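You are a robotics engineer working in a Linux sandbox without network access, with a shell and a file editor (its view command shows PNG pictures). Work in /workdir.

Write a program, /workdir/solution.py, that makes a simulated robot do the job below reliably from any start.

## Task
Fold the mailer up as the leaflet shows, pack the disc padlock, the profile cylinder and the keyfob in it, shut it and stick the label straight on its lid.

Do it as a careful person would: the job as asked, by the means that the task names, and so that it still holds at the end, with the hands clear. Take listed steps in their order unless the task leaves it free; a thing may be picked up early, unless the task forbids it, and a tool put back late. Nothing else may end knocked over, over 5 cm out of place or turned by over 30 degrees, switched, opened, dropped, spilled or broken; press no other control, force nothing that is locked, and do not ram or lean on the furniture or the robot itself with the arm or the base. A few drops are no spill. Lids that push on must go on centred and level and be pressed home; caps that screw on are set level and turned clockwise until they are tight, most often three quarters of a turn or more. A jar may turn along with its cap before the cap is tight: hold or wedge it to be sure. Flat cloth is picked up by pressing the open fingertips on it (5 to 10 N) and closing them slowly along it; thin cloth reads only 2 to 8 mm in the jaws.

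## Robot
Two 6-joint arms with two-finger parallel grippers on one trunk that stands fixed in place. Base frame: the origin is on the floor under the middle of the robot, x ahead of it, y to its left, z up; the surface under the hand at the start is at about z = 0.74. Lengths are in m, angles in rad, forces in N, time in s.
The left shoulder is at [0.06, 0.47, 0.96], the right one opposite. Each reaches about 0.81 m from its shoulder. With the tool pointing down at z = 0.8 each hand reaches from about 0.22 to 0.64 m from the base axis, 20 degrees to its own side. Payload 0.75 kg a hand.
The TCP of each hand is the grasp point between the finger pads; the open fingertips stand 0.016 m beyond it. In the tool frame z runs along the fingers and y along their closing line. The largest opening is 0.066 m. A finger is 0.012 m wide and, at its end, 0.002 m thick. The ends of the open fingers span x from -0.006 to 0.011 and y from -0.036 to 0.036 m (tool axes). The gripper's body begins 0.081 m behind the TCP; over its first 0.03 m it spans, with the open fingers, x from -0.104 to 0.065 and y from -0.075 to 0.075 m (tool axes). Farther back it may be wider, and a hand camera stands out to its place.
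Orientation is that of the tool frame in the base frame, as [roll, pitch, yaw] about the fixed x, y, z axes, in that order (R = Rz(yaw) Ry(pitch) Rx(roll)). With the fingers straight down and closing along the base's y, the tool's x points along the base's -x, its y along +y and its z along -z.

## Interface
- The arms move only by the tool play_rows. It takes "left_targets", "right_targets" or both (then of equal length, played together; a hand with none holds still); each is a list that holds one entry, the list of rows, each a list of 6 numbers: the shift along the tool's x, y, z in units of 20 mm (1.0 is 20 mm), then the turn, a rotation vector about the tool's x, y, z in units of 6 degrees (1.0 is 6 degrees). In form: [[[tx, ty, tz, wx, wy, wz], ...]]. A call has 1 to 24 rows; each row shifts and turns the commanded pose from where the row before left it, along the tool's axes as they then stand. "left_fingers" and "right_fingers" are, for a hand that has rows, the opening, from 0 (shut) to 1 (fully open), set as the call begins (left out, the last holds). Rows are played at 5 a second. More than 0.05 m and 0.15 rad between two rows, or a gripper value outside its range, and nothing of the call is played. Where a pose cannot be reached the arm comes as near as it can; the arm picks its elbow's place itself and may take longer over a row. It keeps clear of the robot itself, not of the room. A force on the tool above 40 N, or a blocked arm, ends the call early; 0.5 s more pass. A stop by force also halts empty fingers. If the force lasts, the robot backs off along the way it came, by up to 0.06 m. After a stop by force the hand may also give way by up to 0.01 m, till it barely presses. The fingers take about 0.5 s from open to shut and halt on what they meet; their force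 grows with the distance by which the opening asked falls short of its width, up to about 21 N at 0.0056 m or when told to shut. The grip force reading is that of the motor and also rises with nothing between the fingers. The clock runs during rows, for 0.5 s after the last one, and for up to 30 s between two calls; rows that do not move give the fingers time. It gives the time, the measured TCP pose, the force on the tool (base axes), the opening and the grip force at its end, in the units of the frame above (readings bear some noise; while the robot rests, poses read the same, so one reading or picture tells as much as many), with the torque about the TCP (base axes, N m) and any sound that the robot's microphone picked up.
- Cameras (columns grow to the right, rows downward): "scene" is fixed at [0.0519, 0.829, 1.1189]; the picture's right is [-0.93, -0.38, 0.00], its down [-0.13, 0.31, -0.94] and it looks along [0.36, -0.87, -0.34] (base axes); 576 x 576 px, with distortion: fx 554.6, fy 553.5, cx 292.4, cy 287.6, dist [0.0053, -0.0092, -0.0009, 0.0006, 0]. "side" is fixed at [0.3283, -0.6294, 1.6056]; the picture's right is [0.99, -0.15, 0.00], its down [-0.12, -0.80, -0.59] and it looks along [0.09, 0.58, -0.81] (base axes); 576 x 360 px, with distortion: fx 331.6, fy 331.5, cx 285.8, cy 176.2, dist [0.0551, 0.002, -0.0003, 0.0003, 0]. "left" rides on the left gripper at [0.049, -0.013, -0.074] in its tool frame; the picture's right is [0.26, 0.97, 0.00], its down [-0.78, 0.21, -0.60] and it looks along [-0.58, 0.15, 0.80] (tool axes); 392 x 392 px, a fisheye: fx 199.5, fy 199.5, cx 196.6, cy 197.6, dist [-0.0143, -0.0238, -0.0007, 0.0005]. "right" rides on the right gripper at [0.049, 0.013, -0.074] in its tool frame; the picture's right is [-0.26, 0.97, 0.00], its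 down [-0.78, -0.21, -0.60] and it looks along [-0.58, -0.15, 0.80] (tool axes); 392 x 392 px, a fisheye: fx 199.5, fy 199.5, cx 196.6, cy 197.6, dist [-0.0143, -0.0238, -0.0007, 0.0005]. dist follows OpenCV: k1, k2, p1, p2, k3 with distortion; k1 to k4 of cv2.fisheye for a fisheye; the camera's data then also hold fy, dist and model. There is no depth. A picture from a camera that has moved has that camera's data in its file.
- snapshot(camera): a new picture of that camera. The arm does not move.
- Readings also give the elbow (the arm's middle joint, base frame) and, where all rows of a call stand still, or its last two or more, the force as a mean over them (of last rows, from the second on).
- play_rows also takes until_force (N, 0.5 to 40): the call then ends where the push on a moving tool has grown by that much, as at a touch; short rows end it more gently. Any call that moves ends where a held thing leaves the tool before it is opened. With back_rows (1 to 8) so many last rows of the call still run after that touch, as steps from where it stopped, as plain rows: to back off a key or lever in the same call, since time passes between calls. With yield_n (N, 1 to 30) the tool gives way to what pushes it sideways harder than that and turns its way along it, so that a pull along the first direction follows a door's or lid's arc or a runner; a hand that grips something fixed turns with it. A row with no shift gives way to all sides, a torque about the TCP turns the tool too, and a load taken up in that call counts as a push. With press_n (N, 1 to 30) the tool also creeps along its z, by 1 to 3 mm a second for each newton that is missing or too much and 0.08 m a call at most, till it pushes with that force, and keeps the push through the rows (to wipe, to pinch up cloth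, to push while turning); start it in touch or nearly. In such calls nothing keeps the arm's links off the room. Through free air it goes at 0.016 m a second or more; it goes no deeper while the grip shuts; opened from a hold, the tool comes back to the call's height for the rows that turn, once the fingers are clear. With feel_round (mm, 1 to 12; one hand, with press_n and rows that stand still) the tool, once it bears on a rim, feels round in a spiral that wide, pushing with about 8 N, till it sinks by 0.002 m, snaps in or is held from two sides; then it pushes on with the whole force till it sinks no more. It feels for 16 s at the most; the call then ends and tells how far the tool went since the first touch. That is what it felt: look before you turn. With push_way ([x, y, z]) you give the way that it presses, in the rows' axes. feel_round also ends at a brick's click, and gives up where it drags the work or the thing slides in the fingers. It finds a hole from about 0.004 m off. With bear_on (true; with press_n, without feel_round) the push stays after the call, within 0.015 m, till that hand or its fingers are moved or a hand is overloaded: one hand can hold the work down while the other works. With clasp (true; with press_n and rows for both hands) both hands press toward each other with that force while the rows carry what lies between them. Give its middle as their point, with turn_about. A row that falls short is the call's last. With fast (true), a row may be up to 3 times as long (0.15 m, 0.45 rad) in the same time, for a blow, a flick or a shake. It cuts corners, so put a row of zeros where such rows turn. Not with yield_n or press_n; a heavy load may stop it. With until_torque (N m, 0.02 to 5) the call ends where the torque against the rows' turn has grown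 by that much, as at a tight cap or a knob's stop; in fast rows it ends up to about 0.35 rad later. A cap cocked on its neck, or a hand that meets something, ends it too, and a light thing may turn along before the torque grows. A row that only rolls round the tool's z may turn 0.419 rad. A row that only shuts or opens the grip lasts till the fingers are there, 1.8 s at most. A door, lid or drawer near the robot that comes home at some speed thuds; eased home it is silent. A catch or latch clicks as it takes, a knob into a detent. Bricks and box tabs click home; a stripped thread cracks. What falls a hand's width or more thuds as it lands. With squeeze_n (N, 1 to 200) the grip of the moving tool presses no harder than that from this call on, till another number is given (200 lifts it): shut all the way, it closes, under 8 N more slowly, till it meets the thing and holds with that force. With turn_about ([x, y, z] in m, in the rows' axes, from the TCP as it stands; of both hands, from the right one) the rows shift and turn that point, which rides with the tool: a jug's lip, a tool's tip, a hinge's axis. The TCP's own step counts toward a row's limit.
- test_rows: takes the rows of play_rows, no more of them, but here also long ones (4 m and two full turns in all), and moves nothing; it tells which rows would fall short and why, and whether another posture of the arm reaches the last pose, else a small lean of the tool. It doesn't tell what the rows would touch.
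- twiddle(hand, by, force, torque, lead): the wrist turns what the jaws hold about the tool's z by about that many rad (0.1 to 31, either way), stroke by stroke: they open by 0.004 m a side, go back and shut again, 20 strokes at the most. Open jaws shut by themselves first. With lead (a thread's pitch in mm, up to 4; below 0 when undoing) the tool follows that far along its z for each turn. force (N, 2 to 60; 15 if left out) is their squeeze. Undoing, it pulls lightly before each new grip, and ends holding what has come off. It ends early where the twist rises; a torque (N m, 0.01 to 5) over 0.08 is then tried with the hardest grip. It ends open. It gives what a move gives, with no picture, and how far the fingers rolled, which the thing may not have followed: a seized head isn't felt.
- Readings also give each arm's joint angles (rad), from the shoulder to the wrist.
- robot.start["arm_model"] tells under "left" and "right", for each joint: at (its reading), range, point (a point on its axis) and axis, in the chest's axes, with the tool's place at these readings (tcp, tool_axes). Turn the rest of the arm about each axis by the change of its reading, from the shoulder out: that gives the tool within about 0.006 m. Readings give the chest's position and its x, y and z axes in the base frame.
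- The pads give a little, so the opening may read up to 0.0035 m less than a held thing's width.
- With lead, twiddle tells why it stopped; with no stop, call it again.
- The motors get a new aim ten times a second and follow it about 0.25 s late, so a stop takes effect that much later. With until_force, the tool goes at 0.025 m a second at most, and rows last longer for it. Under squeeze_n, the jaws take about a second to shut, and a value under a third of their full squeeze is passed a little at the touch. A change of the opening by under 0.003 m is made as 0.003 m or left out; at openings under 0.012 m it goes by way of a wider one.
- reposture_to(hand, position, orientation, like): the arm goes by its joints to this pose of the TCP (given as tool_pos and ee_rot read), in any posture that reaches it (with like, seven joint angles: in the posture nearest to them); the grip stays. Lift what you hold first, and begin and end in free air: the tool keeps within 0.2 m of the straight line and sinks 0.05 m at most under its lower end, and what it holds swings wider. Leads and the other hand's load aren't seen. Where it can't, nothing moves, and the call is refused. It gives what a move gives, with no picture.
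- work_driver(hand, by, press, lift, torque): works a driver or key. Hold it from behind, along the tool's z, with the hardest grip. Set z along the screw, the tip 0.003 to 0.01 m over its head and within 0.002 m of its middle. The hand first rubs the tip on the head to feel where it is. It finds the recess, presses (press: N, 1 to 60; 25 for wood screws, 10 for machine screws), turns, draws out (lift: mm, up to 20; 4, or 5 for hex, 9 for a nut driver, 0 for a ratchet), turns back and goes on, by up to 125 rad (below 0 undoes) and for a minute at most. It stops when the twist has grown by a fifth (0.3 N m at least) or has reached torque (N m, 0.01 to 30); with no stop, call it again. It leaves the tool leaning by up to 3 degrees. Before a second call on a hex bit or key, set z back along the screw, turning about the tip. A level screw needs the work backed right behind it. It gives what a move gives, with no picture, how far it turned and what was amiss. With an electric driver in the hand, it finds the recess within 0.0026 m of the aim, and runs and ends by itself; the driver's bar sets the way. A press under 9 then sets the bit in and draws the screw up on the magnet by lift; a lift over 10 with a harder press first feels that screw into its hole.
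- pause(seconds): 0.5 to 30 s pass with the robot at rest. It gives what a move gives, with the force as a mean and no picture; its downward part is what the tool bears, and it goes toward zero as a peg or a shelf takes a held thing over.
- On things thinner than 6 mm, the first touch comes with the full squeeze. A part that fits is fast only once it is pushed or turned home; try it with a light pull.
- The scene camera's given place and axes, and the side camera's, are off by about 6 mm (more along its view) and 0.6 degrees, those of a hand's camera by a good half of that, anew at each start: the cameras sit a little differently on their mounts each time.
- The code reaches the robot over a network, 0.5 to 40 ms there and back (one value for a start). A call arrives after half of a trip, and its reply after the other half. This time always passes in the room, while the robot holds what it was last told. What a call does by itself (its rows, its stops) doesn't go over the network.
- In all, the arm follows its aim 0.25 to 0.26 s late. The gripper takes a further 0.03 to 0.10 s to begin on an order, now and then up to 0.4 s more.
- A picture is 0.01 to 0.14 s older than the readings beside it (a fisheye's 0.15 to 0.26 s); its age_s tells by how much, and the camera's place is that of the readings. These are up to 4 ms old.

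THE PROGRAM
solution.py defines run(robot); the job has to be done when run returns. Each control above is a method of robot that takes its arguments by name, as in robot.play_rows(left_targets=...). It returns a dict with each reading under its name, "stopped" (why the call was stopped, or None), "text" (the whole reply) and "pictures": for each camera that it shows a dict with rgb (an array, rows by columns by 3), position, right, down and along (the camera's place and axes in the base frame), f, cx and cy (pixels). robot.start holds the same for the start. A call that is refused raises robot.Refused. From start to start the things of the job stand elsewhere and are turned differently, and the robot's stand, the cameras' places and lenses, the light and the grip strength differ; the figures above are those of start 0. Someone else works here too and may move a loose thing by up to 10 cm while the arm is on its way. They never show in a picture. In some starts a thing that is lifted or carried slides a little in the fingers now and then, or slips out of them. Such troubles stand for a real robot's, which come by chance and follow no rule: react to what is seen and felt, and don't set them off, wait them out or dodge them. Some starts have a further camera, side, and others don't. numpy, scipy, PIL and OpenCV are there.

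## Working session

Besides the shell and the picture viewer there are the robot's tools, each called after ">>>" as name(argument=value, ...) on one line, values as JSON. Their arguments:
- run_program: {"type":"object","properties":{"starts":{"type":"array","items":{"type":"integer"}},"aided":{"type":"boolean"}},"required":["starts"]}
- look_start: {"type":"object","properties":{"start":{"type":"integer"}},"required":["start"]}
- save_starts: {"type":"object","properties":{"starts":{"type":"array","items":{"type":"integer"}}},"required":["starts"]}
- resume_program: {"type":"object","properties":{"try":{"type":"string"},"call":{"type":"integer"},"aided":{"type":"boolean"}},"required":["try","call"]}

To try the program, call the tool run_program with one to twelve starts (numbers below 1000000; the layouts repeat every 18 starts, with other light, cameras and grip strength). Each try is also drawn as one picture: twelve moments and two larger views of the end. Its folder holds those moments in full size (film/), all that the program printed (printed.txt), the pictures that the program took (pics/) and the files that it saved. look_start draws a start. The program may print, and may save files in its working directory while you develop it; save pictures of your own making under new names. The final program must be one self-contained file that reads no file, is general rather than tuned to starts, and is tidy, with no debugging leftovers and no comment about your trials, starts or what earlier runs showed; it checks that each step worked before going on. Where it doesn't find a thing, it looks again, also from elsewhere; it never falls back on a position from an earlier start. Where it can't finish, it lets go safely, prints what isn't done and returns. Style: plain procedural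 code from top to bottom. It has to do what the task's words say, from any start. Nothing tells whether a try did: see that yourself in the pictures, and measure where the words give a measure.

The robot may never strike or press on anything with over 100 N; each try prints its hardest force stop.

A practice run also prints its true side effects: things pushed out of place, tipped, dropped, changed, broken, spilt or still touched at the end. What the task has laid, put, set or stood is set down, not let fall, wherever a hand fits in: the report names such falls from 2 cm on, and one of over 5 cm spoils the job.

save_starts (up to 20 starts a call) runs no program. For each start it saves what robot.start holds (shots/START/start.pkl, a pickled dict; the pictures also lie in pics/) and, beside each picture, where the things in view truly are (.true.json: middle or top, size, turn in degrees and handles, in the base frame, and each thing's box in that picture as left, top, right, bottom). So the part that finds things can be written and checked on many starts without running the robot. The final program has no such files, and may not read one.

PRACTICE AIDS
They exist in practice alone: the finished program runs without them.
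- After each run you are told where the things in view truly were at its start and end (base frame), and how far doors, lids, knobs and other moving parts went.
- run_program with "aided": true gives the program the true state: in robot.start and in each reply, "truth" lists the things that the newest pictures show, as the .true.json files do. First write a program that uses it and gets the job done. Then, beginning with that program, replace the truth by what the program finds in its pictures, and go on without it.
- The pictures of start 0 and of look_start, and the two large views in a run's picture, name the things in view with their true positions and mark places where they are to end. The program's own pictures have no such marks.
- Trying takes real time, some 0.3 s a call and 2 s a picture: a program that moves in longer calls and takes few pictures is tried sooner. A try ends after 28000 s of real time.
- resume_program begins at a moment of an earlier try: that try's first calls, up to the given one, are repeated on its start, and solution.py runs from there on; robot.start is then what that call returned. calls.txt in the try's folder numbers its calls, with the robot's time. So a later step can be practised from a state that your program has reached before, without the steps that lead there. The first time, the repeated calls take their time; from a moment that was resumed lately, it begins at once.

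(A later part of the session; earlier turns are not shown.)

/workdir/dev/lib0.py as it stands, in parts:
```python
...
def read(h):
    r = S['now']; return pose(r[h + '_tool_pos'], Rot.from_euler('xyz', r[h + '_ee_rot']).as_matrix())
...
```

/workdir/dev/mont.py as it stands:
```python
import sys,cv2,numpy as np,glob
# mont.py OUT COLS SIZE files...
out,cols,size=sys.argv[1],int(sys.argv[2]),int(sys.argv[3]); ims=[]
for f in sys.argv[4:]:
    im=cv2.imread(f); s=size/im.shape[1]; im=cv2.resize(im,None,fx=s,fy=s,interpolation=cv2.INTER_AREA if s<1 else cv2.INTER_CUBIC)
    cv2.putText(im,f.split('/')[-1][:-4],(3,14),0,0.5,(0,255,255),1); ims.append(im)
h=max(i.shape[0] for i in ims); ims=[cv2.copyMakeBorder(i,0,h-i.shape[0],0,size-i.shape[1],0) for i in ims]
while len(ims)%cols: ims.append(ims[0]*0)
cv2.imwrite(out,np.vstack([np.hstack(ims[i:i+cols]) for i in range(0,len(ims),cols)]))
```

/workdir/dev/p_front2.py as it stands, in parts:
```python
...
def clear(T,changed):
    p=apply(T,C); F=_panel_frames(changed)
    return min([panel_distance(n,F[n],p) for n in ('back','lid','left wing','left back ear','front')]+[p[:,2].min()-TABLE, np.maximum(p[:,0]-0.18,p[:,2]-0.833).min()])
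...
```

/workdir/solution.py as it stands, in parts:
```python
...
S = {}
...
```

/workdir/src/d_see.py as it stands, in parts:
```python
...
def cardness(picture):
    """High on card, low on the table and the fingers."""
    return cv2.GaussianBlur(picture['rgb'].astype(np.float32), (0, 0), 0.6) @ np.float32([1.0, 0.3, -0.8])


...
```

```bash
cd /workdir/src; cat i_label.py j_main.py z_dbg.py fake.py
```

```text
# ---------------------------------------------------------------- the label
# Its frame lies in its middle, x along it away from the end that overhangs the feeder.

LABEL = np.array([0.114, 0.076])
LABEL_GRIP = placed(rot('z', 15) @ np.array([[0, 0, 1], [1, 0, 0], [0, 1, 0]]), np.array([0.01 - LABEL[0] / 2, 0, 0]))
LABEL_PITCH = 32
LABEL_DROOP = (8.5, 4, 1)
FEEDER_TOP = 0.815


def whiteness(image):
    return cv2.GaussianBlur(image.min(2).astype(np.float32), (0, 0), 0.6)


def search_label(picture, centre, half, z):
    """The level pose at that height in which a white patch of the label's size is seen, or None."""
    points = square(half, 0.002) + centre
    image, seen = from_above(picture, points, z)
    white = whiteness(image) * seen
    for level in (0.75, 0.6, 0.87):
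        patches = cv2.morphologyEx(np.uint8(white > level * white.max()), cv2.MORPH_CLOSE, np.ones((3, 3), np.uint8))
        for outline in cv2.findContours(patches, cv2.RETR_EXTERNAL, cv2.CHAIN_APPROX_NONE)[0]:
            middle, sides, degrees = cv2.minAreaRect(np.float32(points[outline[:, 0, 1], outline[:, 0, 0]]))
            if abs(np.sort(sides)[::-1] / LABEL - 1).max() < 0.2:
                return pose([*middle, z], rot('z', (degrees + 90 * (sides[1] > sides[0]) + 90) % 180 - 90))


def label_rim(bends):
    """Points round the label and the outline's direction there, with it hanging by these bends at each quarter of its length."""
    slopes = np.radians(np.cumsum(np.r_[0, bends]))
    spine = np.cumsum(np.r_[[[-2, 0, 0]], np.c_[np.cos(slopes), np.zeros(4), -np.sin(slopes)]], 0) * LABEL[0] / 4
    corners = np.r_[spine + [0, LABEL[1] / 2, 0], spine[::-1] - [0, LABEL[1] / 2, 0]]
    sides = [np.linspace(a, b, int(np.linalg.norm(b - a) / 0.005) + 2) for a, b in zip(corners, np.roll(corners, -1, 0))]
    return np.concatenate([side[1:-1] for side in sides]), np.concatenate([np.diff(side[1:], axis=0) for side in sides]), spine


def fit_label(picture, T, spreads, bends=(0, 0, 0)):
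    """Correct the label's pose by its outline, within these spreads of shift and turn; None where too little fits."""
    rim, directions, _ = label_rim(bends)
    image, mask, camera, shift = whiteness(picture['rgb']), clear_view(picture), camera_of(picture), np.zeros(6)
    for reach in (20, 12, 6, 3, 2):
        now = nudge(T, shift)
        points = apply(now, rim)
        uv, normals, slopes = across(picture, camera, points, directions @ now[:3, :3].T)
        offsets, strength = find_edges(image, mask, uv, normals, reach)
        J, good = np.c_[slopes, np.cross(points - now[:3, 3], slopes)], strength > 20
        step = robust_step(J[good], offsets[good], np.diag(spreads) ** 2, shift, max(0.3, reach / 6))[0]
        shift += step
    fits = good & (abs(offsets - J @ step) < 1.2)
    trace('fit', picture, uv, sample(mask, uv) > 0, fits, good & False, mask, shift) #dbg
    trace('label', shift, fits.mean()) #dbg
    return nudge(T, shift) if fits.mean() > 0.45 else None


def find_label():
    """The label's pose on its feeder, or None."""
    for x, y in ((0.42, -0.32), (0.52, -0.25), (0.46, -0.44)):
        T = pose([x, y, 1.0], DOWN)
        travel('right', T)
        found = search_label(still_picture('right', T), np.array([0.52, -0.35]), 0.25, FEEDER_TOP)
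        if found is not None:
            T = found @ pose([-0.045, 0, 0.06], DOWN)
            travel('right', T)
            found = fit_label(still_picture('right', T), found, [0.02, 0.02, 0.004, 0, 0, 0.1])
        if found is not None:
            return found


def take_label():
    """Pinch the label's overhanging end and peel it off the feeder."""
    stand_by('left')
    L = find_label()
    if L is None:
        return False
    T = placed(L[:3, :3] @ rot('y', LABEL_PITCH) @ LABEL_GRIP[:3, :3], apply(L @ LABEL_GRIP, TIP))
    travel('right', nudge(drawn_back(T, 0.04), UP * 0.02), -1)
    go({'right': drawn_back(T, 0.03)}, {'right': 0.03})
    go({'right': T}, step=0.01)
    go({'right': T}, {'right': 0}, rest=4)
    go({'right': [nudge(T, UP * z - L[:3, 0] * back) for back, z in ((0.005, 0.01), (0.02, 0.04), (0.03, 0.09))]}, step=0.01)
    return True


def line_up_label(goal):
    """Hang the label's free end just over its place; gives the hand's pose in the label's frame, or None where it isn't seen."""
    end, grip = label_rim(LABEL_DROOP)[2][-1], LABEL_GRIP
    hanging = placed(goal[:3, :3] @ rot('y', LABEL_PITCH), apply(goal, [LABEL[0] / 2, 0, 0.014]), end)
    go({'right': [nudge(hanging @ grip, UP * 0.025), hanging @ grip]})
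    for x in (45, 60, 30, 45):
        picture = look('left', x, 25, 150)
        seen = fit_label(picture, where('right') @ inv(grip), [0.008, 0.008, 0.005, 0.04, 0.06, 0.08], LABEL_DROOP)
        if seen is not None:
            grip = inv(seen) @ aim('right')
            go({'right': hanging @ grip}, step=0.004)
            if np.linalg.norm(apply(seen, end) - apply(hanging, end)) < 0.004:
                break
    return None if grip is LABEL_GRIP else grip


def stick_label():
    """Set the free end down first, roll the label out, and press it on from there towards the fingers."""
    for _ in range(3):
        if not take_label():
            return False
        goal = box() @ pose([0.0016, -0.02, 0.069])
        grip = line_up_label(goal)
        if grip is not None:
            break
    else:
        return False
    tell_label('hover') #dbg
    goal, path = box() @ pose([0.0016, -0.02, 0.069]), []
    for bends in np.linspace(LABEL_DROOP, (-20, -12, 0), 12):
        end = label_rim(bends)[2][-1]
        path.append(placed(goal[:3, :3] @ rot('y', LABEL_PITCH), apply(goal, [LABEL[0] / 2, 0, 0]), end) @ grip)
    go({'right': path}, step=0.005, rest=1)
    tell_label('laid') #dbg
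    travel('left', placed(facing('left', 0, 0, 0), spot('left', 44, -20, 110)))
    for x in (44, 16):
        press_lid(x, -20, 8, 0.056)
    go({'right': aim('right')}, {'right': 0.008}, rest=2)
    go({'right': nudge(aim('right'), UP * 0.015 - goal[:3, 0] * 0.022)}, step=0.005)
    go({'right': nudge(aim('right'), [0.02, -0.2, 0.06])})
    for opening in (0.056, 0.018):
        for x in (44, 16, -13, -41):
            press_lid(x, -20, 8, opening)
    picture = look('left', 0, 60, 170)
    seen = fit_label(picture, box() @ pose([0.0016, -0.02, 0.069]), [0.008, 0.008, 0.001, 0.01, 0.02, 0.08])
    tell_label('end') #dbg
    return seen is not None and abs(rotvec((inv(box()) @ seen)[:3, :3])[2]) < np.radians(5)


# ---------------------------------------------------------------- the job

def slide_forward():
    """Make room in front of the blank; turn it away from the feeder where that stands close."""
    label = find_label()
    x, y, _ = apply(label, [-LABEL[0] / 2, LABEL[1] / 2, 0]) if label is not None else (0, 0, 0)
    return slide_to((0.39, 0.095, -0.09) if x < 0.425 and y > -0.265 else (0.39, 0.085, 0), (-25, 178), 0, -25)


STEPS = [
    ('finding the blank', calibrate),
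    ('clearing room to fold', clear_room),
    ('squaring the blank up', slide_to, (0.305, 0.05, 0), (95, 135), 10, 110),
    ('raising the back wall', fold, raise_back_wall, 'left', 'back', 74),
    ('sliding the blank forward', slide_forward),
    ('folding the left back ear', fold, fold_back_ear, 'left', 'left back ear', 78),
    ('folding the right back ear', fold, fold_back_ear, 'right', 'right back ear', 78),
    ('raising the front wall', fold, raise_front_wall, 'left', 'front', 74),
    ('folding the left front ear', fold, fold_front_ear, 'left', 'left front ear', 78),
    ('folding the right front ear', fold, fold_front_ear, 'right', 'right front ear', 78),
    ('lifting the left side', fold, start_side, 'left', 'left outer wall', 25),
    ('locking the left side', fold, roll_side, 'left', 'left outer wall', 85),
    ('lifting the right side', fold, start_side, 'right', 'right outer wall', 25),
    ('locking the right side', fold, roll_side, 'right', 'right outer wall', 85),
    ('packing the profile cylinder', move_item, 'profile cylinder', pack, in_mailer),
    ('packing the keyfob', move_item, 'keyfob', pack, in_mailer),
    ('packing the disc padlock', move_item, 'disc padlock', pack, in_mailer),
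    ('folding the right wing', fold, fold_wing, 'right', 'right wing', 88),
    ('folding the left wing', fold, fold_wing, 'left', 'left wing', 88),
    ('shutting the lid', shut_lid),
    ('sticking the label on', stick_label),
]


def clear_hands():
    for hand in HANDS:
        go({hand: where(hand)}, {hand: min(OPENING, width(hand) + 0.02)}, rest=2, squeeze_n=200)
        withdraw(hand)


def run(robot):
    begin(robot)
    first = restore() #dbg
    for number, (what, step, *arguments) in enumerate(STEPS):
        if number < first: continue #dbg
        if number >= globals().get('LAST', 99): break #dbg
        mark(str(number)) #dbg
        try:
            trouble = None if step(*arguments) else 'it did not work'
        except (RuntimeError, robot.Refused) as error:
            trouble = error
        if trouble:
            print('Stopped at %s: %s. Not done: %s.' % (what, trouble, ', '.join(later[0] for later in STEPS[number:])))
            break
    dump() #dbg
    clear_hands()
    summary() #dbg
import pickle
np.set_printoptions(precision=4, suppress=True, linewidth=200)
LOG = []
def state(): return {k: pickle.loads(pickle.dumps(v)) for k, v in S.items() if k not in ('robot', 'now')}
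WORST = {}
def cloud(parts):
    t = np.linspace(0, 1, 5)[:, None, None, None]
    return np.concatenate([np.unique((p[:, None] * t + p[None] * (1 - t)).reshape(-1, 3).round(4), axis=0) for p in parts])
def panel_distance(name, frame, points):
    p = apply(inv(frame), points); p = p[abs(p[:, 2]) < 0.03]
    if not len(p): return 0.03
    o = PANELS[name][3]; e = np.roll(o, -1, 0) - o; d = p[:, None, :2] - o
    t = np.clip((d * e).sum(2) / (e * e).sum(1), 0, 1)
    d = np.where(inside(o, p[:, :2]), 0, np.linalg.norm(d - t[..., None] * e, axis=2).min(1))
    return np.hypot(d, p[:, 2]).min() - 0.0015
def clearances(hand, T, opening=None):
    from scipy.spatial import cKDTree
    if 'palm' not in CACHE: CACHE['palm'] = cloud(PALM)
    def fingers(w):
        k = round(w, 3)
        if k not in CACHE: CACHE[k] = cloud(finger_parts(w))
        return CACHE[k]
    f = fingers(width(hand) if opening is None else opening)
    palm = apply(T, CACHE['palm']); allp = np.r_[palm, apply(T, f)]
    key = ('tree', S['q'][OTHER[hand]].tobytes())
    if key not in CACHE: CACHE[key] = cKDTree(apply(aim(OTHER[hand]), np.r_[CACHE['palm'], fingers(width(OTHER[hand]))]))
    out = {'table': palm[:, 2].min() - TABLE, 'slab': np.maximum(allp[:, 0] - 0.18, allp[:, 2] - 0.833).min(),
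           'other': CACHE[key].query(allp[::3], distance_upper_bound=0.05)[0].min() - 0.008,
           'feeder': feeder_distance(allp)}
    tips = np.r_[palm, apply(T, f[f[:, 2] < -0.012])]
    frames = _panel_frames()
    for name in NAMES:
        n = name
        while n and n not in MOVING: n = PANELS[n][0]
        if n or abs(frames[name][2, 2]) > 0.99 and frames[name][2, 3] < TABLE + 0.01: continue
        out[name] = panel_distance(name, frames[name], tips)
    return out
def feeder_distance(p):
    p = apply(inv(CACHE['feeder']), p)
    a = np.maximum(abs(p - [0.026, 0, -0.04]) - [0.056, 0.052, 0.04], -1); b = np.maximum(abs(p - [0, 0, 0]) - [0.057, 0.038, 0.001], -1)
    d = lambda a: (np.linalg.norm(np.maximum(a, 0), axis=1) + np.minimum(a.max(1), 0)).min()
    return min(d(a), d(b))
CACHE = {}
MOVING = set()
_panel_frames, _expect = panel_frames, expect
def panel_frames(changed={}):
    MOVING.update(changed); return _panel_frames(changed)
def expect(name, degrees, spread):
    MOVING.discard(name); _expect(name, degrees, spread)
def warn(*a):
    key = (a[0], a[1], S['now']['clock'] // 20)
    if key not in CACHE and CACHE.get('n', 0) < 40: print('  ', S['now']['clock'], *a); CACHE['n'] = CACHE.get('n', 0) + 1
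    CACHE[key] = 1
def trace(what, *a):
    if what == 'reach':
        hand, T, q, miss = a
        lim = S['arm'][hand]['range']
        at = np.round(apply(inv(box()) @ T, TIP) * 1000)
        if miss > 0.002: warn('UNREACHABLE', hand, at, round(miss, 4), np.round(q, 2))
        elif (np.minimum(q - lim[:, 0], lim[:, 1] - q) < 0.07).any() or abs(q - S['q'][hand]).max() > 0.45: warn('NEAR LIMIT/JUMP', hand, at, np.round(q, 2), np.round(q - S['q'][hand], 2))
        elif q[2] < 0.3: warn('STRETCHED', hand, at, np.round(q, 2))
        elif abs(q[4]) < 0.15: warn('SINGULAR', hand, at, np.round(q, 2))
        for k, v in (clearances(hand, T) if 'FAKE' in globals() else {}).items():
            if v < WORST.get((hand, k), (9,))[0]: WORST[hand, k] = (v, np.round(apply(inv(box()) @ T, TIP) * 1000))
    elif what == 'repose' and 'FAKE' in globals():
        hand, q = a
        for t in np.linspace(0, 1, 16):
            T = true_pose(hand, S['q'][hand] + t * (q - S['q'][hand]))
            for k, v in clearances(hand, T).items():
                if v < 0.014: warn('REPOSE ' + k, hand, round(v * 1000), np.round(apply(inv(box()) @ T, TIP) * 1000))
    elif what == 'played':
        for (hand, k), (v, at) in WORST.items():
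            if v < (0.02 if k == "table" else 0.012 if k == "feeder" else 0.008): warn('CLOSE ' + k, hand, round(v * 1000), at)
        WORST.clear()
        r = S['now']
        extra = [l for l in r['text'].split('\n') if l and not l.startswith(('clock', 'left_', 'right_', 'chest', 'left joints', 'right joints', 'stops so far', 'stopped in'))]
        extra = [l for l in extra if 'click' not in l]
        if extra or r['stopped']: (print if 'FAKE' in globals() or 'LOUD' in globals() else note)('   !', r['clock'], r['stopped'], extra)
        LOG.append(('move', {k: v for k, v in r.items() if k not in ('pictures', 'truth')}, {h: S['q'][h].copy() for h in HANDS}))
    elif what == 'picture':
        LOG.append(('picture', a[0], state(), S['now']['clock']))
    elif what == 'fit':
        picture, uv, seen, fits, on_card, mask, wobble = a
        im = cv2.resize(picture['rgb'][:, :, ::-1], None, fx=2, fy=2)
        im[cv2.resize(mask, None, fx=2, fy=2) == 0] //= 2
        for u, f, c in zip(uv[seen], fits[seen], on_card[seen]): cv2.circle(im, (int(u[0] * 2 + 1), int(u[1] * 2 + 1)), 1, ((255, 200, 0) if c else (0, 255, 0)) if f else ((255, 0, 255) if c else (0, 0, 255)), -1)
        S['nfit'] = S.get('nfit', 0) + 1
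        cv2.imwrite('fit%03d.jpg' % S['nfit'], im); S['wobble'] = wobble
    elif what == 'share':
        note('share', a[0], round(float(a[1]), 2), 'fit%03d' % S.get('nfit', 0), np.round(S['x'][PLACE], 3))
        if a[1] < 0.5: print('  poor', S['now']['clock'], a[0], round(float(a[1]), 2), 'fit%03d' % S.get('nfit', 0))
    elif what == 'folds':
        k = int(np.argmax(a[1])); note('folds', a[0][k], a[1][k])
        if a[1][k] > 60: print('  other folds', S['now']['clock'], a[0][k], a[1][k])
    elif what == 'survey': note('survey', {k: np.round(v, 3) for k, v in a[0].items()})
    elif what == 'pick': note('pick', a[0], round(float(a[1]), 2), np.round(a[2], 3), np.round(S['items'][a[0]], 3), a[3])
    elif what == 'packed': note('packed', a[0], round(float(a[1]), 2), np.round(apply(inv(box()), [*S['items'][a[0]][:2], TABLE]) * 1000))
    elif what == 'label': note('label', np.round(a[0][:3] * 1000, 1), np.round(np.degrees(a[0][3:]), 1), round(float(a[1]), 2))
NOTES = []
def note(*a):
    NOTES.append('%5d ' % S['now']['clock'] + ' '.join(map(str, a)))
    if 'FAKE' not in globals(): open('notes.txt', 'w').write('\n'.join(NOTES) + '\n')
    if 'LOUD' in globals(): print(NOTES[-1])
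def check(name):
    note('est', name, brief({n: angle(n) for n in NAMES})); tell('   ', ('scene', 'left', 'right'))
def tell_label(tag):
    if 'truth' not in S['robot'].start or 'FAKE' in globals(): return
    t = {x['name']: x for cam in ('scene', 'left') for x in S['robot'].snapshot(camera=cam).get('truth', [])}
    if 'label' in t and 'mailer' in t:
        B, x = pose(t['mailer']['centre'], rot('z', t['mailer']['yaw'] + 90)), t['label']
        note(tag, 'label', (apply(inv(B), x['centre']) * 1000).round(), x['yaw'] - t['mailer']['yaw'], x['foot_top_z'])
def summary():
    note('end'); print('time', S['now']['clock'], 'retries', [m for m in RETRY])
RETRY = []
def restore():
    if 'CK' not in globals():
        S['robot'] = Counted(S['robot']); return 0
    resume(S['robot']); return int(FIRST)
def dump(): pickle.dump(LOG, open('log.pkl', 'wb'))
def short(n): return n[7:].replace('front wall', 'front').replace('back wall', 'back').replace('tuck flap', 'tuck').replace('lid wing', 'wing')
def brief(A): return ' '.join('%s=%d' % (n if ' ' not in n else ''.join(w[0] for w in n.split()).upper(), round(A[n])) for n in NAMES if n in A and abs(A[n]) > 1.5)
def tell(tag='', cams=('scene', 'left', 'right')):
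    t = {}
    if 'truth' not in S['robot'].start: return
    for cam in cams:
        r = S['robot'].snapshot(camera=cam); t.update({x['name']: x for x in r.get('truth', [])})
    m = t.get('mailer', {}); S['truth'] = t
    A = {short(n): v['now'] for n, v in t.items() if 'moves' in v and short(n) in FOLD}
    if 'centre' in m:
        B = pose(m['centre'], rot('z', m['yaw'] + 90))
        for wall, sg in (('back', 1), ('front', -1)):
            for n, v in t.items():
                if wall not in A and n.endswith(wall + ' ear'):
                    c = apply(inv(B), v['centre']) * 1000; e = np.radians(v['now'])
                    A[wall] = np.degrees(np.arctan2(c[2], sg * c[0] - 61.5) - np.arctan2(29.2 * np.sin(e), 34.5))
    LOG.append(('truth', A, m, S['now']['clock']))
    off = '' if not m else '(%d %d %d tilt %d)' % (*np.round((np.array(m['centre'][:2]) - S['x'][PLACE][:2]) * 1000), round(m['yaw'] + 90 - np.degrees(S['x'][PLACE][2])), m['tilt'])
    note('TRUE', tag, off, brief(A))
    return A
def true_place(things):
    t = {x['name']: x for x in things}; c = np.array(t['mailer']['centre'])
    return c[0], c[1], np.radians(t['mailer']['yaw'] + 90)
def show(hand, tag=''):
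    D = gap(aim(hand), where(hand)); r = S['now']
    note(tag, hand[0], '%d: %.0f %.0f %.1f err %.1f %.1f %.1f F %d %d %d w %.0f' % (r['clock'], *apply(inv(box()) @ where(hand), TIP) * 1000, *D[:3] * 1000, *r[hand + '_ft_force'], width(hand) * 1000))




class Counted:
    def __init__(self, robot, n=0): self.robot, self.n, self.start, self.Refused = robot, n, robot.start, robot.Refused
    def __getattr__(self, name):
        def call(**a):
            self.n += 1; return getattr(self.robot, name)(**a)
        return call
def mark(tag):
    note('== step', tag, STEPS[int(tag)][0] if tag.isdigit() else '')
    if 'FAKE' in globals(): return print('== step', tag)
    pickle.dump((S['robot'].n, state()), open('ck_%s.pkl' % tag, 'wb')); dump()
def resume(robot):
    MOVING.clear()
    import base64
    n, s = pickle.loads(base64.b64decode(CK)); S.update(s); S['robot'] = Counted(robot, 0); S['now'] = dict(robot.start); S['robot'].n = n
    if 'FAKE' in globals(): robot.out(); S['now'] = robot.out()


"""Offline dry run: perfect arms, no vision.  usage: fake.py START"""
import sys, pickle, numpy as np
from scipy.spatial.transform import Rotation
sys.path.insert(0,'/workdir/dev'); import util
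G={}; exec(compile(open('/workdir/solution.py').read(),'solution.py','exec'),G); S=G['S']
k=int(sys.argv[1]); start=pickle.load(open(f'/workdir/shots/{k}/start.pkl','rb')); th=util.truth(k); start['truth']=list(th.values())
class R:
    class Refused(Exception): pass
    def __init__(s): s.start=start; s.now=dict(start); s.now['clock']=0; s.calls=0; s.sq=200
    def out(s):
        s.calls+=1
        for h in G['HANDS']:
            q=S['q'][h]; T=G['forward'](h,q)[0]
            s.now[h+'_tool_pos']=T[:3,3]; s.now[h+'_ee_rot']=Rotation.from_matrix(T[:3,:3]).as_euler('xyz'); s.now[h+'_joint angles']=np.insert(q,2,0)
        s.now.update(stopped=None,text='click click' if s.sq==6 else ''); return dict(s.now)
    def play_rows(s,**a):
        s.sq=a.get('squeeze_n',s.sq)
        for h in G['HANDS']:
            if h+'_fingers' in a: s.now[h+'_gripper_width']=max(0.002,a[h+'_fingers']*0.066)
            for n,(w,_,_) in G['ITEMS'].items():
                if h=='left' and a.get('left_fingers')==0 and n in S.get('items',{}) and S['items'][n] and np.linalg.norm(G['apply'](G['aim'](h),G['TIP'])-[*S['items'][n][:2],0.745])<0.015: s.now['left_gripper_width']=w
        s.now['clock']=round(s.now['clock']+0.5+0.2*len(a.get('left_targets',a.get('right_targets'))[0]),1); return s.out()
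    def reposture_to(s,hand,position,orientation,like):
        T=G['pose'](position,Rotation.from_euler('xyz',orientation).as_matrix())
        S['q'][hand]=G['inverse'](hand,T,np.delete(like,2))[0]; return s.out()
    def pause(s,seconds): s.now['clock']+=seconds; return s.out()
    def snapshot(s,camera): return dict(s.now,truth=start["truth"])
G['FAKE']=True
G['picture_of']=lambda hand:{'hand':hand}
G['fit_mount']=lambda *a:None
G['fit_mailer']=lambda *a,**k:1.0
G['search_mailer']=lambda *a:S['x'].__setitem__(G['PLACE'],G['true_place'](start['truth']))
G['search_folds']=G['dump']=G['tell']=G['show']=G['check']=lambda *a,**k:None
L=G['CACHE']['feeder']=G['pose'](th['label']['centre'],G['rot']('z',th['label']['yaw']+90))
G['search_label']=lambda *a:L
G['fit_label']=lambda p,T,*a:T
def find(n,p,centre,half):
    if half<0.1: return (1,*centre,0)
    return (1,*(S['items'].get(n) or (*th[n]['centre'][:2],np.radians(th[n]['yaw']+90*(n[0]=='d')))))
G['find_item']=find
if sys.argv[2:]: G['LAST']=int(sys.argv[2])
r=R(); G['run'](r); print('calls',r.calls,'time',r.now['clock'])
```

```bash
cd /workdir/runs; ls -d 058*; cat 058_start15/notes.txt | cut -c1-230 | tail -n 120
```

```text
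058_start1
058_start15
058_start3
    0 == step 0 finding the blank
   19 share left 1.0 fit001 [0.317 0.005 0.574]
   19 share left 0.94 fit002 [0.315 0.008 0.542]
   19 share left 0.88 fit003 [0.315 0.007 0.546]
   19 share left 0.97 fit004 [0.315 0.008 0.544]
   34 share right 0.99 fit005 [0.321 0.011 0.552]
   34 share right 0.99 fit006 [0.322 0.011 0.555]
   34 share right 0.95 fit007 [0.32  0.012 0.55 ]
   34 share right 0.99 fit008 [0.32  0.012 0.551]
   34 == step 1 clearing room to fold
   52 survey {'disc padlock': array([0.776, 0.502, 0.296, 2.129]), 'profile cylinder': array([0.728, 0.253, 0.369, 4.328]), 'keyfob': array([0.729, 0.625, 0.253, 1.187])}
   62 pick profile cylinder 0.73 [0.253 0.369 4.328] [0.255 0.369 4.328] 16
   87 pick disc padlock 0.82 [0.502 0.296 2.129] [0.504 0.296 2.164] 8
  113 pick keyfob 0.88 [0.625 0.253 1.187] [0.626 0.255 1.187] 8
  129 == step 2 squaring the blank up
  155 share left 0.94 fit009 [0.313 0.039 0.077]
  162 share right 0.99 fit010 [0.314 0.04  0.077]
  182 share left 0.95 fit011 [0.302 0.048 0.002]
  184 share right 0.99 fit012 [0.303 0.049 0.003]
  184 == step 3 raising the back wall
  285 TRUE top (1 1 0 tilt 0) back=144 LBE=-19 LW=-27 RBE=-19
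  306 folds {'back': 60} -1525.0
  306 share left 0.9 fit013 [0.302 0.052 0.005]
  314 share right 0.95 fit014 [ 0.303  0.05  -0.   ]
  314 est back back=85 lid=5 LBE=-8 LW=3 RBE=-7
  314 TRUE     (2 1 0 tilt 0) back=85 LBE=-8 LW=5 RBE=-8
  314 == step 4 sliding the blank forward
  325 label [2.6 4.  0.7] [ 0.  -0.  -0.2] 0.91
  344 share left 0.88 fit016 [ 0.394  0.097 -0.084]
  346 share right 0.98 fit017 [ 0.394  0.097 -0.084]
  346 == step 5 folding the left back ear
  394 folds {'left back ear': 0} 0.0
  394 share left 0.91 fit018 [ 0.396  0.099 -0.088]
  402 share right 0.94 fit019 [ 0.396  0.098 -0.087]
  402 est left back ear back=76 LBE=93 LW=5 RBE=-9
  402 TRUE     (3 0 0 tilt 0) back=77 LBE=93 LW=4 RBE=-8
  402 == step 6 folding the right back ear
  448 folds {'right back ear': 0} 0.0
  448 share right 0.93 fit020 [ 0.397  0.097 -0.084]
  456 share left 0.85 fit021 [ 0.398  0.098 -0.084]
  456 est right back ear back=75 lid=4 LBE=90 LW=4 RBE=96
  456 TRUE     (2 0 0 tilt 0) back=76 LBE=93 LW=4 RBE=93
  456 == step 7 raising the front wall
  543 TRUE top (6 0 1 tilt 0) back=76 front=148 LBE=92 LFE=-38 RBE=93 RFE=-24
  563 folds {'front': 0} -480.0
  563 share left 0.8 fit022 [ 0.399  0.1   -0.069]
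  571 share right 0.84 fit023 [ 0.4    0.098 -0.066]
  571 est front back=76 front=88 lid=2 LBE=94 LFE=-5 LW=4 RBE=91 RFE=-11
  571 TRUE     (2 1 0 tilt 0) front=89 LFE=-5 LW=4 RFE=-11
  571 == step 8 folding the left front ear
  613 folds {'left front ear': 20} 0.0
  613 share left 0.77 fit024 [ 0.393  0.097 -0.073]
  621 share right 0.86 fit025 [ 0.393  0.095 -0.069]
  621 est left front ear back=75 front=88 lid=4 LBE=94 LFE=86 LW=3 RBE=91 RFE=-11
  621 TRUE     (3 1 0 tilt 0) front=87 LFE=89 LW=4 RFE=-11
  621 == step 9 folding the right front ear
  663 folds {'right front ear': 20} 0.0
  663 share right 0.83 fit026 [ 0.388  0.097 -0.064]
  671 share left 0.68 fit027 [ 0.387  0.099 -0.067]
  671 est right front ear back=75 front=89 lid=3 LBE=89 LFE=87 LW=3 RBE=96 RFE=88
  671 TRUE     (4 -1 0 tilt 0) front=87 LFE=89 LW=4 RFE=90
  671 == step 10 lifting the left side
  721 folds {'left outer wall': 40} 0.0
  721 share left 0.64 fit028 [ 0.385  0.1   -0.066]
  729 share right 0.83 fit029 [ 0.385  0.098 -0.063]
  729 est left outer wall back=75 front=88 lid=2 LOW=37 LWT=4 LIW=8 LBE=89 LFE=87 LW=4 RBE=91 RFE=90
  729 TRUE     (3 0 0 tilt 0) front=89 LOW=37 LWT=5 LIW=10 LFE=89 LW=4 RFE=90
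  729 == step 11 locking the left side
  753 TRUE level (1 0 0 tilt 0) back=86 front=88 LOW=90 LWT=68 LIW=23 LBE=92 LFE=90 RBE=90 RFE=90
  761  l 761: -29 101 18.8 err -0.7 1.0 -3.2 F 3 -4 -9 w 8
  781 folds {'left outer wall': 70, 'left wall top': 60, 'left inner wall': 70} -7.0
  781 share left 0.56 fit030 [ 0.382  0.098 -0.062]
  789 share right 0.84 fit031 [ 0.383  0.097 -0.055]
  789 est left outer wall back=90 front=88 LOW=90 LWT=80 LIW=100 LBE=90 LFE=90 LW=5 RBE=89 RFE=89
  789 TRUE     (3 1 0 tilt 0) front=87 LOW=90 LWT=80 LIW=99 LFE=90 LW=4 RFE=90
  789 == step 12 lifting the right side
  839 folds {'right outer wall': 40} 0.0
  839 share right 0.81 fit032 [ 0.378  0.096 -0.063]
  847 share left 0.42 fit033 [ 0.381  0.109 -0.075]
  849 share left 0.42 fit034 [ 0.376  0.11  -0.057]
  851 share left 0.52 fit035 [ 0.379  0.096 -0.074]
  851 est right outer wall back=90 front=89 lid=2 LOW=90 LWT=80 LIW=100 LBE=90 LFE=90 LW=4 ROW=39 RWT=7 RIW=9 RBE=91 RFE=92
  851 TRUE     (3 1 0 tilt 0) back=91 front=90 LWT=80 LW=4 ROW=37 RWT=4 RIW=10 RBE=91 RFE=90
  851 == step 13 locking the right side
  874 TRUE level (3 -2 0 tilt 0) back=89 front=90 LOW=90 LWT=80 LIW=100 LBE=90 LFE=90 ROW=90 RWT=67 RIW=23 RBE=91 RFE=90
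  882  r 882: -25 -101 23.5 err 2.6 -1.0 1.5 F 0 0 -6 w 8
  901 folds {'right outer wall': 55, 'right wall top': 50, 'right inner wall': 50} -11.0
  901 share right 0.86 fit036 [ 0.381  0.093 -0.07 ]
  908 share left 0.6 fit037 [ 0.381  0.096 -0.078]
  908 est right outer wall back=90 front=90 LOW=90 LWT=80 LIW=100 LBE=90 LFE=90 LW=3 ROW=90 RWT=80 RIW=100 RBE=90 RFE=90
  908 TRUE     (3 -1 0 tilt 0) front=89 LOW=90 LWT=81 LIW=99 LFE=90 LW=4 ROW=90 RWT=80 RIW=99 RFE=90
  908 == step 14 packing the profile cylinder
  921 pick profile cylinder 0.81 [0.32 0.52 0.  ] [0.321 0.519 3.142] 8
  944 packed profile cylinder 0.68 [  2. -55.   0.]
  944 == step 15 packing the keyfob
  953 pick keyfob 0.89 [0.44 0.52 0.  ] [0.439 0.519 3.176] 8
  975 packed keyfob 0.82 [ 0. 57.  0.]
  975 == step 16 packing the disc padlock
  984 pick disc padlock 0.82 [0.52 0.44 0.  ] [0.519 0.44  0.   ] 8
 1007 packed disc padlock 0.64 [ 4. -1.  0.]
 1007 == step 17 folding the right wing
 1063 folds {'right wing': 0} 546.0
 1063 share right 0.81 fit038 [ 0.381  0.093 -0.071]
 1073 share left 0.48 fit039 [ 0.381  0.096 -0.081]
 1075 share left 0.4 fit040 [ 0.382  0.097 -0.068]
 1077 share left 0.2 fit041 [ 0.557 -0.177  0.378]
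 1083 end
```

```bash
cd /workdir/runs; cat 058_start3/notes.txt | cut -c1-230 | sed -n 1,110p
```

```text
    0 == step 0 finding the blank
   18 share left 1.0 fit001 [ 0.267  0.133 -0.298]
   18 share left 0.91 fit002 [ 0.268  0.133 -0.275]
   18 share left 0.81 fit003 [ 0.269  0.132 -0.261]
   18 share left 0.96 fit004 [ 0.269  0.132 -0.26 ]
   34 share right 1.0 fit005 [ 0.273  0.133 -0.257]
   34 share right 0.92 fit006 [ 0.273  0.133 -0.256]
   34 share right 0.79 fit007 [ 0.273  0.134 -0.258]
   34 share right 0.96 fit008 [ 0.273  0.134 -0.256]
   34 == step 1 clearing room to fold
   52 survey {'disc padlock': array([0.725, 0.441, 0.437, 2.339]), 'profile cylinder': array([0.733, 0.485, 0.285, 1.92 ]), 'keyfob': array([0.839, 0.602, 0.199, 2.827])}
   62 pick disc padlock 0.8 [0.441 0.437 2.339] [0.443 0.438 2.304] 8
   87 pick profile cylinder 0.73 [0.485 0.285 1.92 ] [0.484 0.285 1.92 ] 8
   95    ! 95.9 stopped in row 10 (left hand): the held thing left the tool; the commanded pose is now the measured one []
  113 survey {'profile cylinder': array([0.741, 0.442, 0.354, 1.431])}
  120 pick profile cylinder 0.71 [0.442 0.354 1.431] [0.448 0.354 1.396] 8
  146 pick keyfob 0.88 [0.602 0.199 2.827] [0.604 0.2   2.827] 16
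  167 == step 2 squaring the blank up
  193 share left 0.98 fit009 [ 0.289  0.063 -0.145]
  195 share right 0.92 fit010 [ 0.289  0.063 -0.142]
  215 share left 0.99 fit011 [0.305 0.053 0.017]
  218 share right 1.0 fit012 [0.306 0.053 0.019]
  218 == step 3 raising the back wall
  318 TRUE top (-3 5 0 tilt 0) back=142 LBE=-15 LW=-27 RBE=-15
  339 folds {'back': 60} -1675.0
  339 share left 0.98 fit013 [0.305 0.057 0.019]
  347 share right 0.98 fit014 [0.305 0.055 0.015]
  347 est back back=84 lid=4 LBE=-3 LW=4 RBE=-3
  347 TRUE     (-1 3 0 tilt 0) back=85 LBE=-3 LW=5 RBE=-3
  347 == step 4 sliding the blank forward
  358 label [-0.4  1.1  0.3] [ 0.   0.  -0.2] 1.0
  376 share left 0.96 fit016 [0.396 0.089 0.019]
  378 share right 0.98 fit017 [0.396 0.088 0.018]
  378 == step 5 folding the left back ear
  424 folds {'left back ear': 0} 0.0
  424 share left 0.98 fit018 [0.397 0.09  0.014]
  432 share right 0.93 fit019 [0.398 0.089 0.013]
  432 est left back ear back=75 LBE=94 LW=6 RBE=-4
  432 TRUE     (-2 2 0 tilt 0) back=75 LBE=92 LW=5 RBE=-3
  432 == step 6 folding the right back ear
  478 folds {'right back ear': 0} 0.0
  478 share right 0.93 fit020 [0.399 0.088 0.016]
  486 share left 0.94 fit021 [0.399 0.09  0.016]
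  486 est right back ear back=74 lid=3 LBE=90 LW=5 RBE=97
  486 TRUE     (-2 1 0 tilt 0) back=75 LBE=92 LW=5 RBE=94
  486 == step 7 raising the front wall
  573 TRUE top (6 -1 0 tilt 0) back=76 front=143 LBE=92 LFE=-39 RBE=94 RFE=-19
  593 folds {'front': 0} -506.0
  593 share left 0.91 fit022 [0.403 0.089 0.04 ]
  601 share right 0.88 fit023 [0.403 0.086 0.043]
  601 est front back=74 front=87 lid=3 LBE=96 LFE=-5 LW=5 RBE=92 RFE=-8
  601 TRUE     (-2 4 1 tilt 0) front=85 LFE=-5 LW=4 RFE=-8
  601 == step 8 folding the left front ear
  642 folds {'left front ear': 20} 3.0
  642 share left 0.87 fit024 [0.399 0.088 0.04 ]
  650 share right 0.86 fit025 [0.399 0.085 0.041]
  650 est left front ear back=74 front=87 lid=3 LBE=94 LFE=93 LW=4 RBE=92 RFE=-8
  650 TRUE     (-2 3 0 tilt 0) front=90 LFE=93 LW=4 RFE=-8
  650 == step 9 folding the right front ear
  691 folds {'right front ear': 20} 0.0
  691 share right 0.88 fit026 [0.395 0.088 0.048]
  699 share left 0.81 fit027 [0.394 0.09  0.045]
  699 est right front ear back=73 front=88 lid=4 LBE=90 LFE=92 LW=5 RBE=97 RFE=88
  699 TRUE     (-1 1 0 tilt 0) front=87 LFE=93 LW=4 RFE=91
  699 == step 10 lifting the left side
  749 folds {'left outer wall': 40} 0.0
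  749 share left 0.73 fit028 [0.394 0.091 0.041]
  757 share right 0.73 fit029 [0.395 0.089 0.044]
  757 est left outer wall back=74 front=87 lid=2 LOW=40 LWT=5 LIW=10 LBE=91 LFE=93 LW=5 RBE=92 RFE=90
  757 TRUE     (-2 2 0 tilt 0) front=86 LOW=37 LWT=4 LIW=10 LFE=93 LW=4 RFE=91
  757 == step 11 locking the left side
  781 TRUE level (18 -62 11 tilt 0) back=92 front=89 LOW=29 LWT=22 LIW=74 LFE=93 LW=3 RBE=117 RFE=91
  783    ! 783.9 stopped in row 5 (left hand): the force on the tool passed its limit at 46 N (the readings are from after the stop); the commanded pose is now the measured one []
  788  l 788: -27 100 29.9 err 0.8 0.3 7.9 F 2 -2 0 w 0
  798  l 798: -27 102 25.7 err 1.1 2.3 7.7 F -2 3 -3 w 0
  808  l 808: -26 101 33.5 err 2.2 0.6 7.5 F 0 1 -6 w 0
  829 folds {'left outer wall': 70, 'left wall top': 60, 'left inner wall': 70} -10.0
  829 share left 0.36 fit030 [0.396 0.075 0.282]
  831 folds {'left outer wall': 70, 'left wall top': 60, 'left inner wall': 70} -39.0
  831 share left 0.27 fit031 [0.407 0.086 0.494]
  837 folds {'left outer wall': 70, 'left wall top': 60, 'left inner wall': 70} 2.0
  837 share left 0.52 fit032 [0.41  0.028 0.292]
  844 share right 0.65 fit033 [0.411 0.027 0.293]
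  844 est left outer wall back=83 front=87 lid=2 LOW=80 LWT=81 LIW=100 LBE=89 LFE=85 LW=2 RBE=91 RFE=90
  844 TRUE     (-2 4 0 tilt 0) back=85 front=87 LIW=63 RBE=94 RFE=91
  867 TRUE level (-4 4 -1 tilt 0) back=92 front=86 LOW=36 LWT=18 LIW=103 LBE=92 LFE=85 RBE=89 RFE=91
  869    ! 869.9 stopped in row 5 (left hand): the force on the tool passed its limit at 53 N (the readings are from after the stop); the commanded pose is now the measured one []
  873    ! 873.4 stopped in row 1 (left hand): the force on the tool passed its limit at 54 N (the readings are from after the stop); the commanded pose is now the measured one []
  874    ! 874.5 stopped in row 2 (left hand): the force on the tool passed its limit at 47 N (the readings are from after the stop); the commanded pose is now the measured one []
  875    ! 875.6 stopped in row 4 (left hand): the force on the tool passed its limit at 46 N (the readings are from after the stop); the commanded pose is now the measured one []
  875  l 875: -20 77 63.1 err 0.0 0.0 0.0 F 3 -2 1 w 2
  885  l 885: -9 84 50.7 err 21.7 -9.1 32.5 F 9 -4 11 w 2
  896  l 896: -18 93 38.1 err 11.3 -3.0 12.0 F 8 -6 -6 w 2
  918 folds {'left outer wall': 70, 'left wall top': 60, 'left inner wall': 70} -16.0
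  918 share left 0.41 fit034 [0.41  0.034 0.295]
  920 folds {'left outer wall': 70, 'left wall top': 60, 'left inner wall': 70} 1.0
  920 share left 0.57 fit035 [0.417 0.01  0.313]
  928 share right 0.62 fit036 [0.418 0.009 0.313]
  928 est left outer wall back=84 front=87 lid=3 LOW=81 LWT=82 LIW=100 LBE=88 LFE=85 RBE=91 RFE=90
  928 TRUE     (-3 4 0 tilt 0) back=86 front=87 LWT=10 LIW=62 RBE=94 RFE=91
  952 TRUE level (-5 3 -1 tilt 0) back=88 front=86 LOW=36 LWT=18 LIW=103 LBE=92 LFE=81 RBE=89 RFE=91
  954    ! 954.2 stopped in row 5 (left hand): the force on the tool passed its limit at 42 N (the readings are from after the stop); the commanded pose is now the measured one []
  956    ! 956.5 stopped in row 1 (left hand): the force on the tool passed its limit at 45 N (the readings are from after the stop); the commanded pose is now the measured one []
  957    ! 957.6 stopped in row 2 (left hand): the force on the tool passed its limit at 47 N (the readings are from after the stop); the commanded pose is now the measured one []
  958    ! 958.8 stopped in row 4 (left hand): the force on the tool passed its limit at 40 N (the readings are from after the stop); the commanded pose is now the measured one []
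  958  l 958: -27 72 69.4 err 0.0 0.0 0.0 F 2 -2 4 w 0
  969  l 969: -25 95 27.4 err 4.2 -3.4 9.3 F 2 -2 -4 w 0
  978  l 978: -26 96 32.6 err 3.2 -2.8 6.5 F 1 -1 -4 w 0
 1000 folds {'left outer wall': 40, 'left wall top': 4, 'left inner wall': 8} 266.0
 1000 share left 0.73 fit037 [0.42  0.005 0.286]
```

```bash
cd /workdir/runs/058_start15; python3 ../../dev/mont.py /workdir/v/m.png 3 520 fit030.jpg fit033.jpg fit034.jpg fit038.jpg fit039.jpg fit040.jpg; ls
```

```text
calls.txt
ck_0.pkl
ck_1.pkl
ck_10.pkl
ck_11.pkl
ck_12.pkl
ck_13.pkl
ck_14.pkl
ck_15.pkl
ck_16.pkl
ck_17.pkl
ck_2.pkl
ck_3.pkl
ck_4.pkl
ck_5.pkl
ck_6.pkl
ck_7.pkl
ck_8.pkl
ck_9.pkl
film
film.png
fit001.jpg
fit002.jpg
fit003.jpg
fit004.jpg
fit005.jpg
fit006.jpg
fit007.jpg
fit008.jpg
fit009.jpg
fit010.jpg
fit011.jpg
fit012.jpg
fit013.jpg
fit014.jpg
fit015.jpg
fit016.jpg
fit017.jpg
fit018.jpg
fit019.jpg
fit020.jpg
fit021.jpg
fit022.jpg
fit023.jpg
fit024.jpg
fit025.jpg
fit026.jpg
fit027.jpg
fit028.jpg
fit029.jpg
fit030.jpg
fit031.jpg
fit032.jpg
fit033.jpg
fit034.jpg
fit035.jpg
fit036.jpg
fit037.jpg
fit038.jpg
fit039.jpg
fit040.jpg
fit041.jpg
log.pkl
notes.txt
pics
printed.txt
solution.py
```

View /workdir/v/m.png

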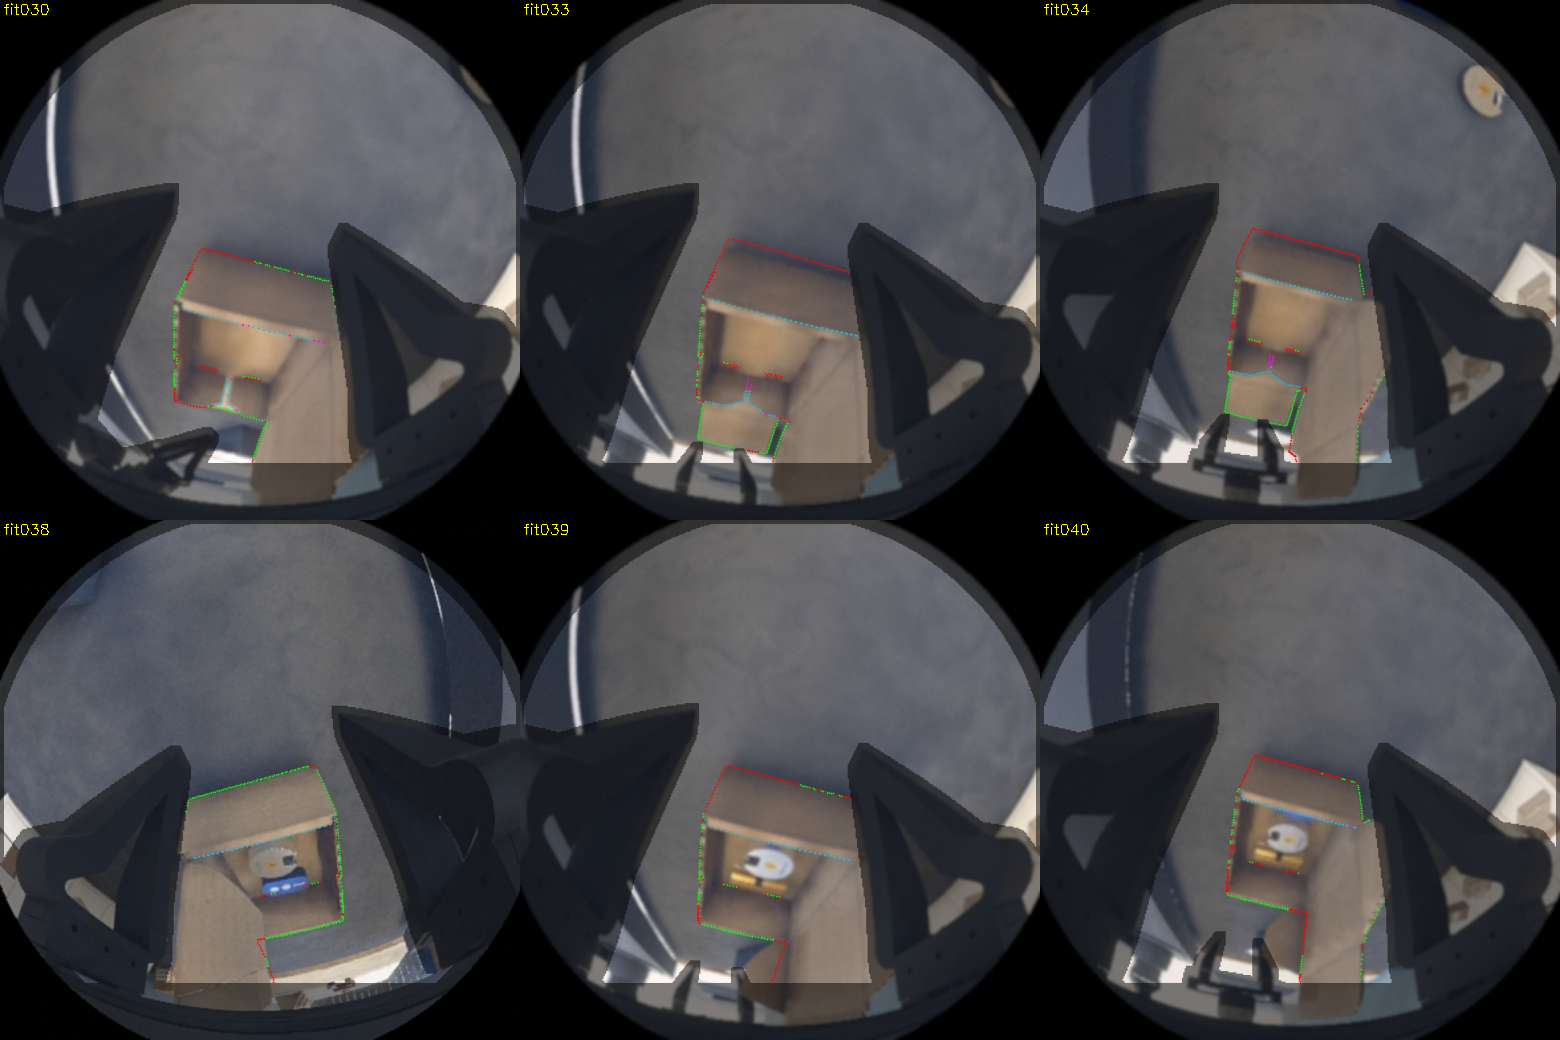

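```bash
cd /workdir/dev; cat lg.py; cat > vb.py <<'E'
"""offline vision bench helpers"""
import pickle, sys, os, numpy as np, cv2
G={}; exec(compile(open('/workdir/solution.py').read(),'solution.py','exec'),G); S=G['S']
globals().update({k:v for k,v in G.items() if not k.startswith('__')})
def load(run):
    L=pickle.load(open(f'/workdir/runs/{run}/log.pkl','rb')); return L
def pics(run):
    L=load(run); out=[]
    for i,e in enumerate(L):
        if e[0]=='picture':
            nxt=next((t for t in L[i:] if t[0]=='truth'),None)
            out.append((e[3],e[1],e[2],nxt))
    return out
def use(state,clock=0):
    S.clear(); S.update(pickle.loads(pickle.dumps(state))); S['now']={'clock':clock}
E
python3 - <<'E'
import sys; sys.path.insert(0,'/workdir/dev')
from vb import *
P=pics('058_start15')
for c,p,s,t in P:
    if 840<c<850 or 1060<c<1074:
        im=p['rgb']; print(c,p['hand'],im.shape)
c,p,s,t=[x for x in P if 846<x[0]<848][0]
im=p['rgb']
print(im[176:200,180])
E
```

```text
"""lg.py RUN_startN t0 t1 : the hands' places in the mailer's frame"""
import sys,pickle,numpy as np,glob
G={}; d=sorted(glob.glob(f'/workdir/runs/{sys.argv[1]}*'),key=len)[0]; exec(open(d+'/solution.py').read(),G); S=G['S']
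G['trace']=lambda *a:None
L=pickle.load(open(d+'/log.pkl','rb')); t0,t1=float(sys.argv[2]),float(sys.argv[3])
S.update(next((e[2] for e in L if e[0]=="picture"),None) or pickle.load(open(glob.glob(d+'/ck_*')[0],'rb'))[1]); last={}
for e in L:
    if e[0]=='picture' and e[3]<t1:
        S.update(e[2])
        if e[3]>t0-60: G['fit_mailer'](e[1],(25,15,8,5,3,2))
        if e[3]>t0: print('place',S['x'][G['PLACE']].round(4))
    if e[0]=='move' and t0<=e[1]['clock']<=t1:
        S['now']=e[1]; S['q']=e[2]
        for h in G['HANDS']:
            if h not in last or abs(last[h]-e[2][h]).max()>1e-4: G['show'](h)
            last[h]=e[2][h]
    if e[0]=='truth' and t0<=e[3]<=t1: print(e[3],e[2].get('centre'),e[2].get('yaw'),G['brief'](e[1]))
847.3 left (392, 392, 3)
849.4 left (392, 392, 3)
1063.2 right (392, 392, 3)
1073.0 left (392, 392, 3)
[[82 85 93]
 [81 85 94]
 [81 84 93]
 [79 82 90]
 [77 79 88]
 [74 77 87]
 [72 77 85]
 [71 75 84]
 [71 75 84]
 [71 75 84]
 [68 72 81]
 [67 70 79]
 [66 69 80]
 [65 67 78]
 [65 67 78]
 [62 66 76]
 [65 67 75]
 [67 67 72]
 [74 70 75]
 [76 71 74]
 [80 73 75]
 [82 74 76]
 [83 74 75]
 [84 75 75]]
```

```bash
cd /workdir/dev; python3 - <<'E'
import sys; sys.path.insert(0,'/workdir/dev')
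from vb import *
P=pics('058_start15')
rows=[]
for t0 in (847.3,1063.2,1073.0):
    c,p,s,t=[x for x in P if abs(x[0]-t0)<0.2][0]
    im=p['rgb'].astype(np.float32)
    a=cardness(p); 
    b=cv2.GaussianBlur(im,(0,0),0.6); ch=np.log((b[...,0]+10)/(b[...,2]+10))
    crop=(slice(140,370),slice(80,320))
    g=lambda x:cv2.cvtColor(np.uint8(np.clip(x,0,255)),cv2.COLOR_GRAY2BGR)[crop]
    rows.append(np.hstack([p['rgb'][...,::-1][crop],g(a*1.5),g(ch*300+100)]))
cv2.imwrite('/workdir/v/m.png',cv2.resize(np.vstack(rows),None,fx=2,fy=2,interpolation=cv2.INTER_NEAREST))
E
```

```text
(no output)
```

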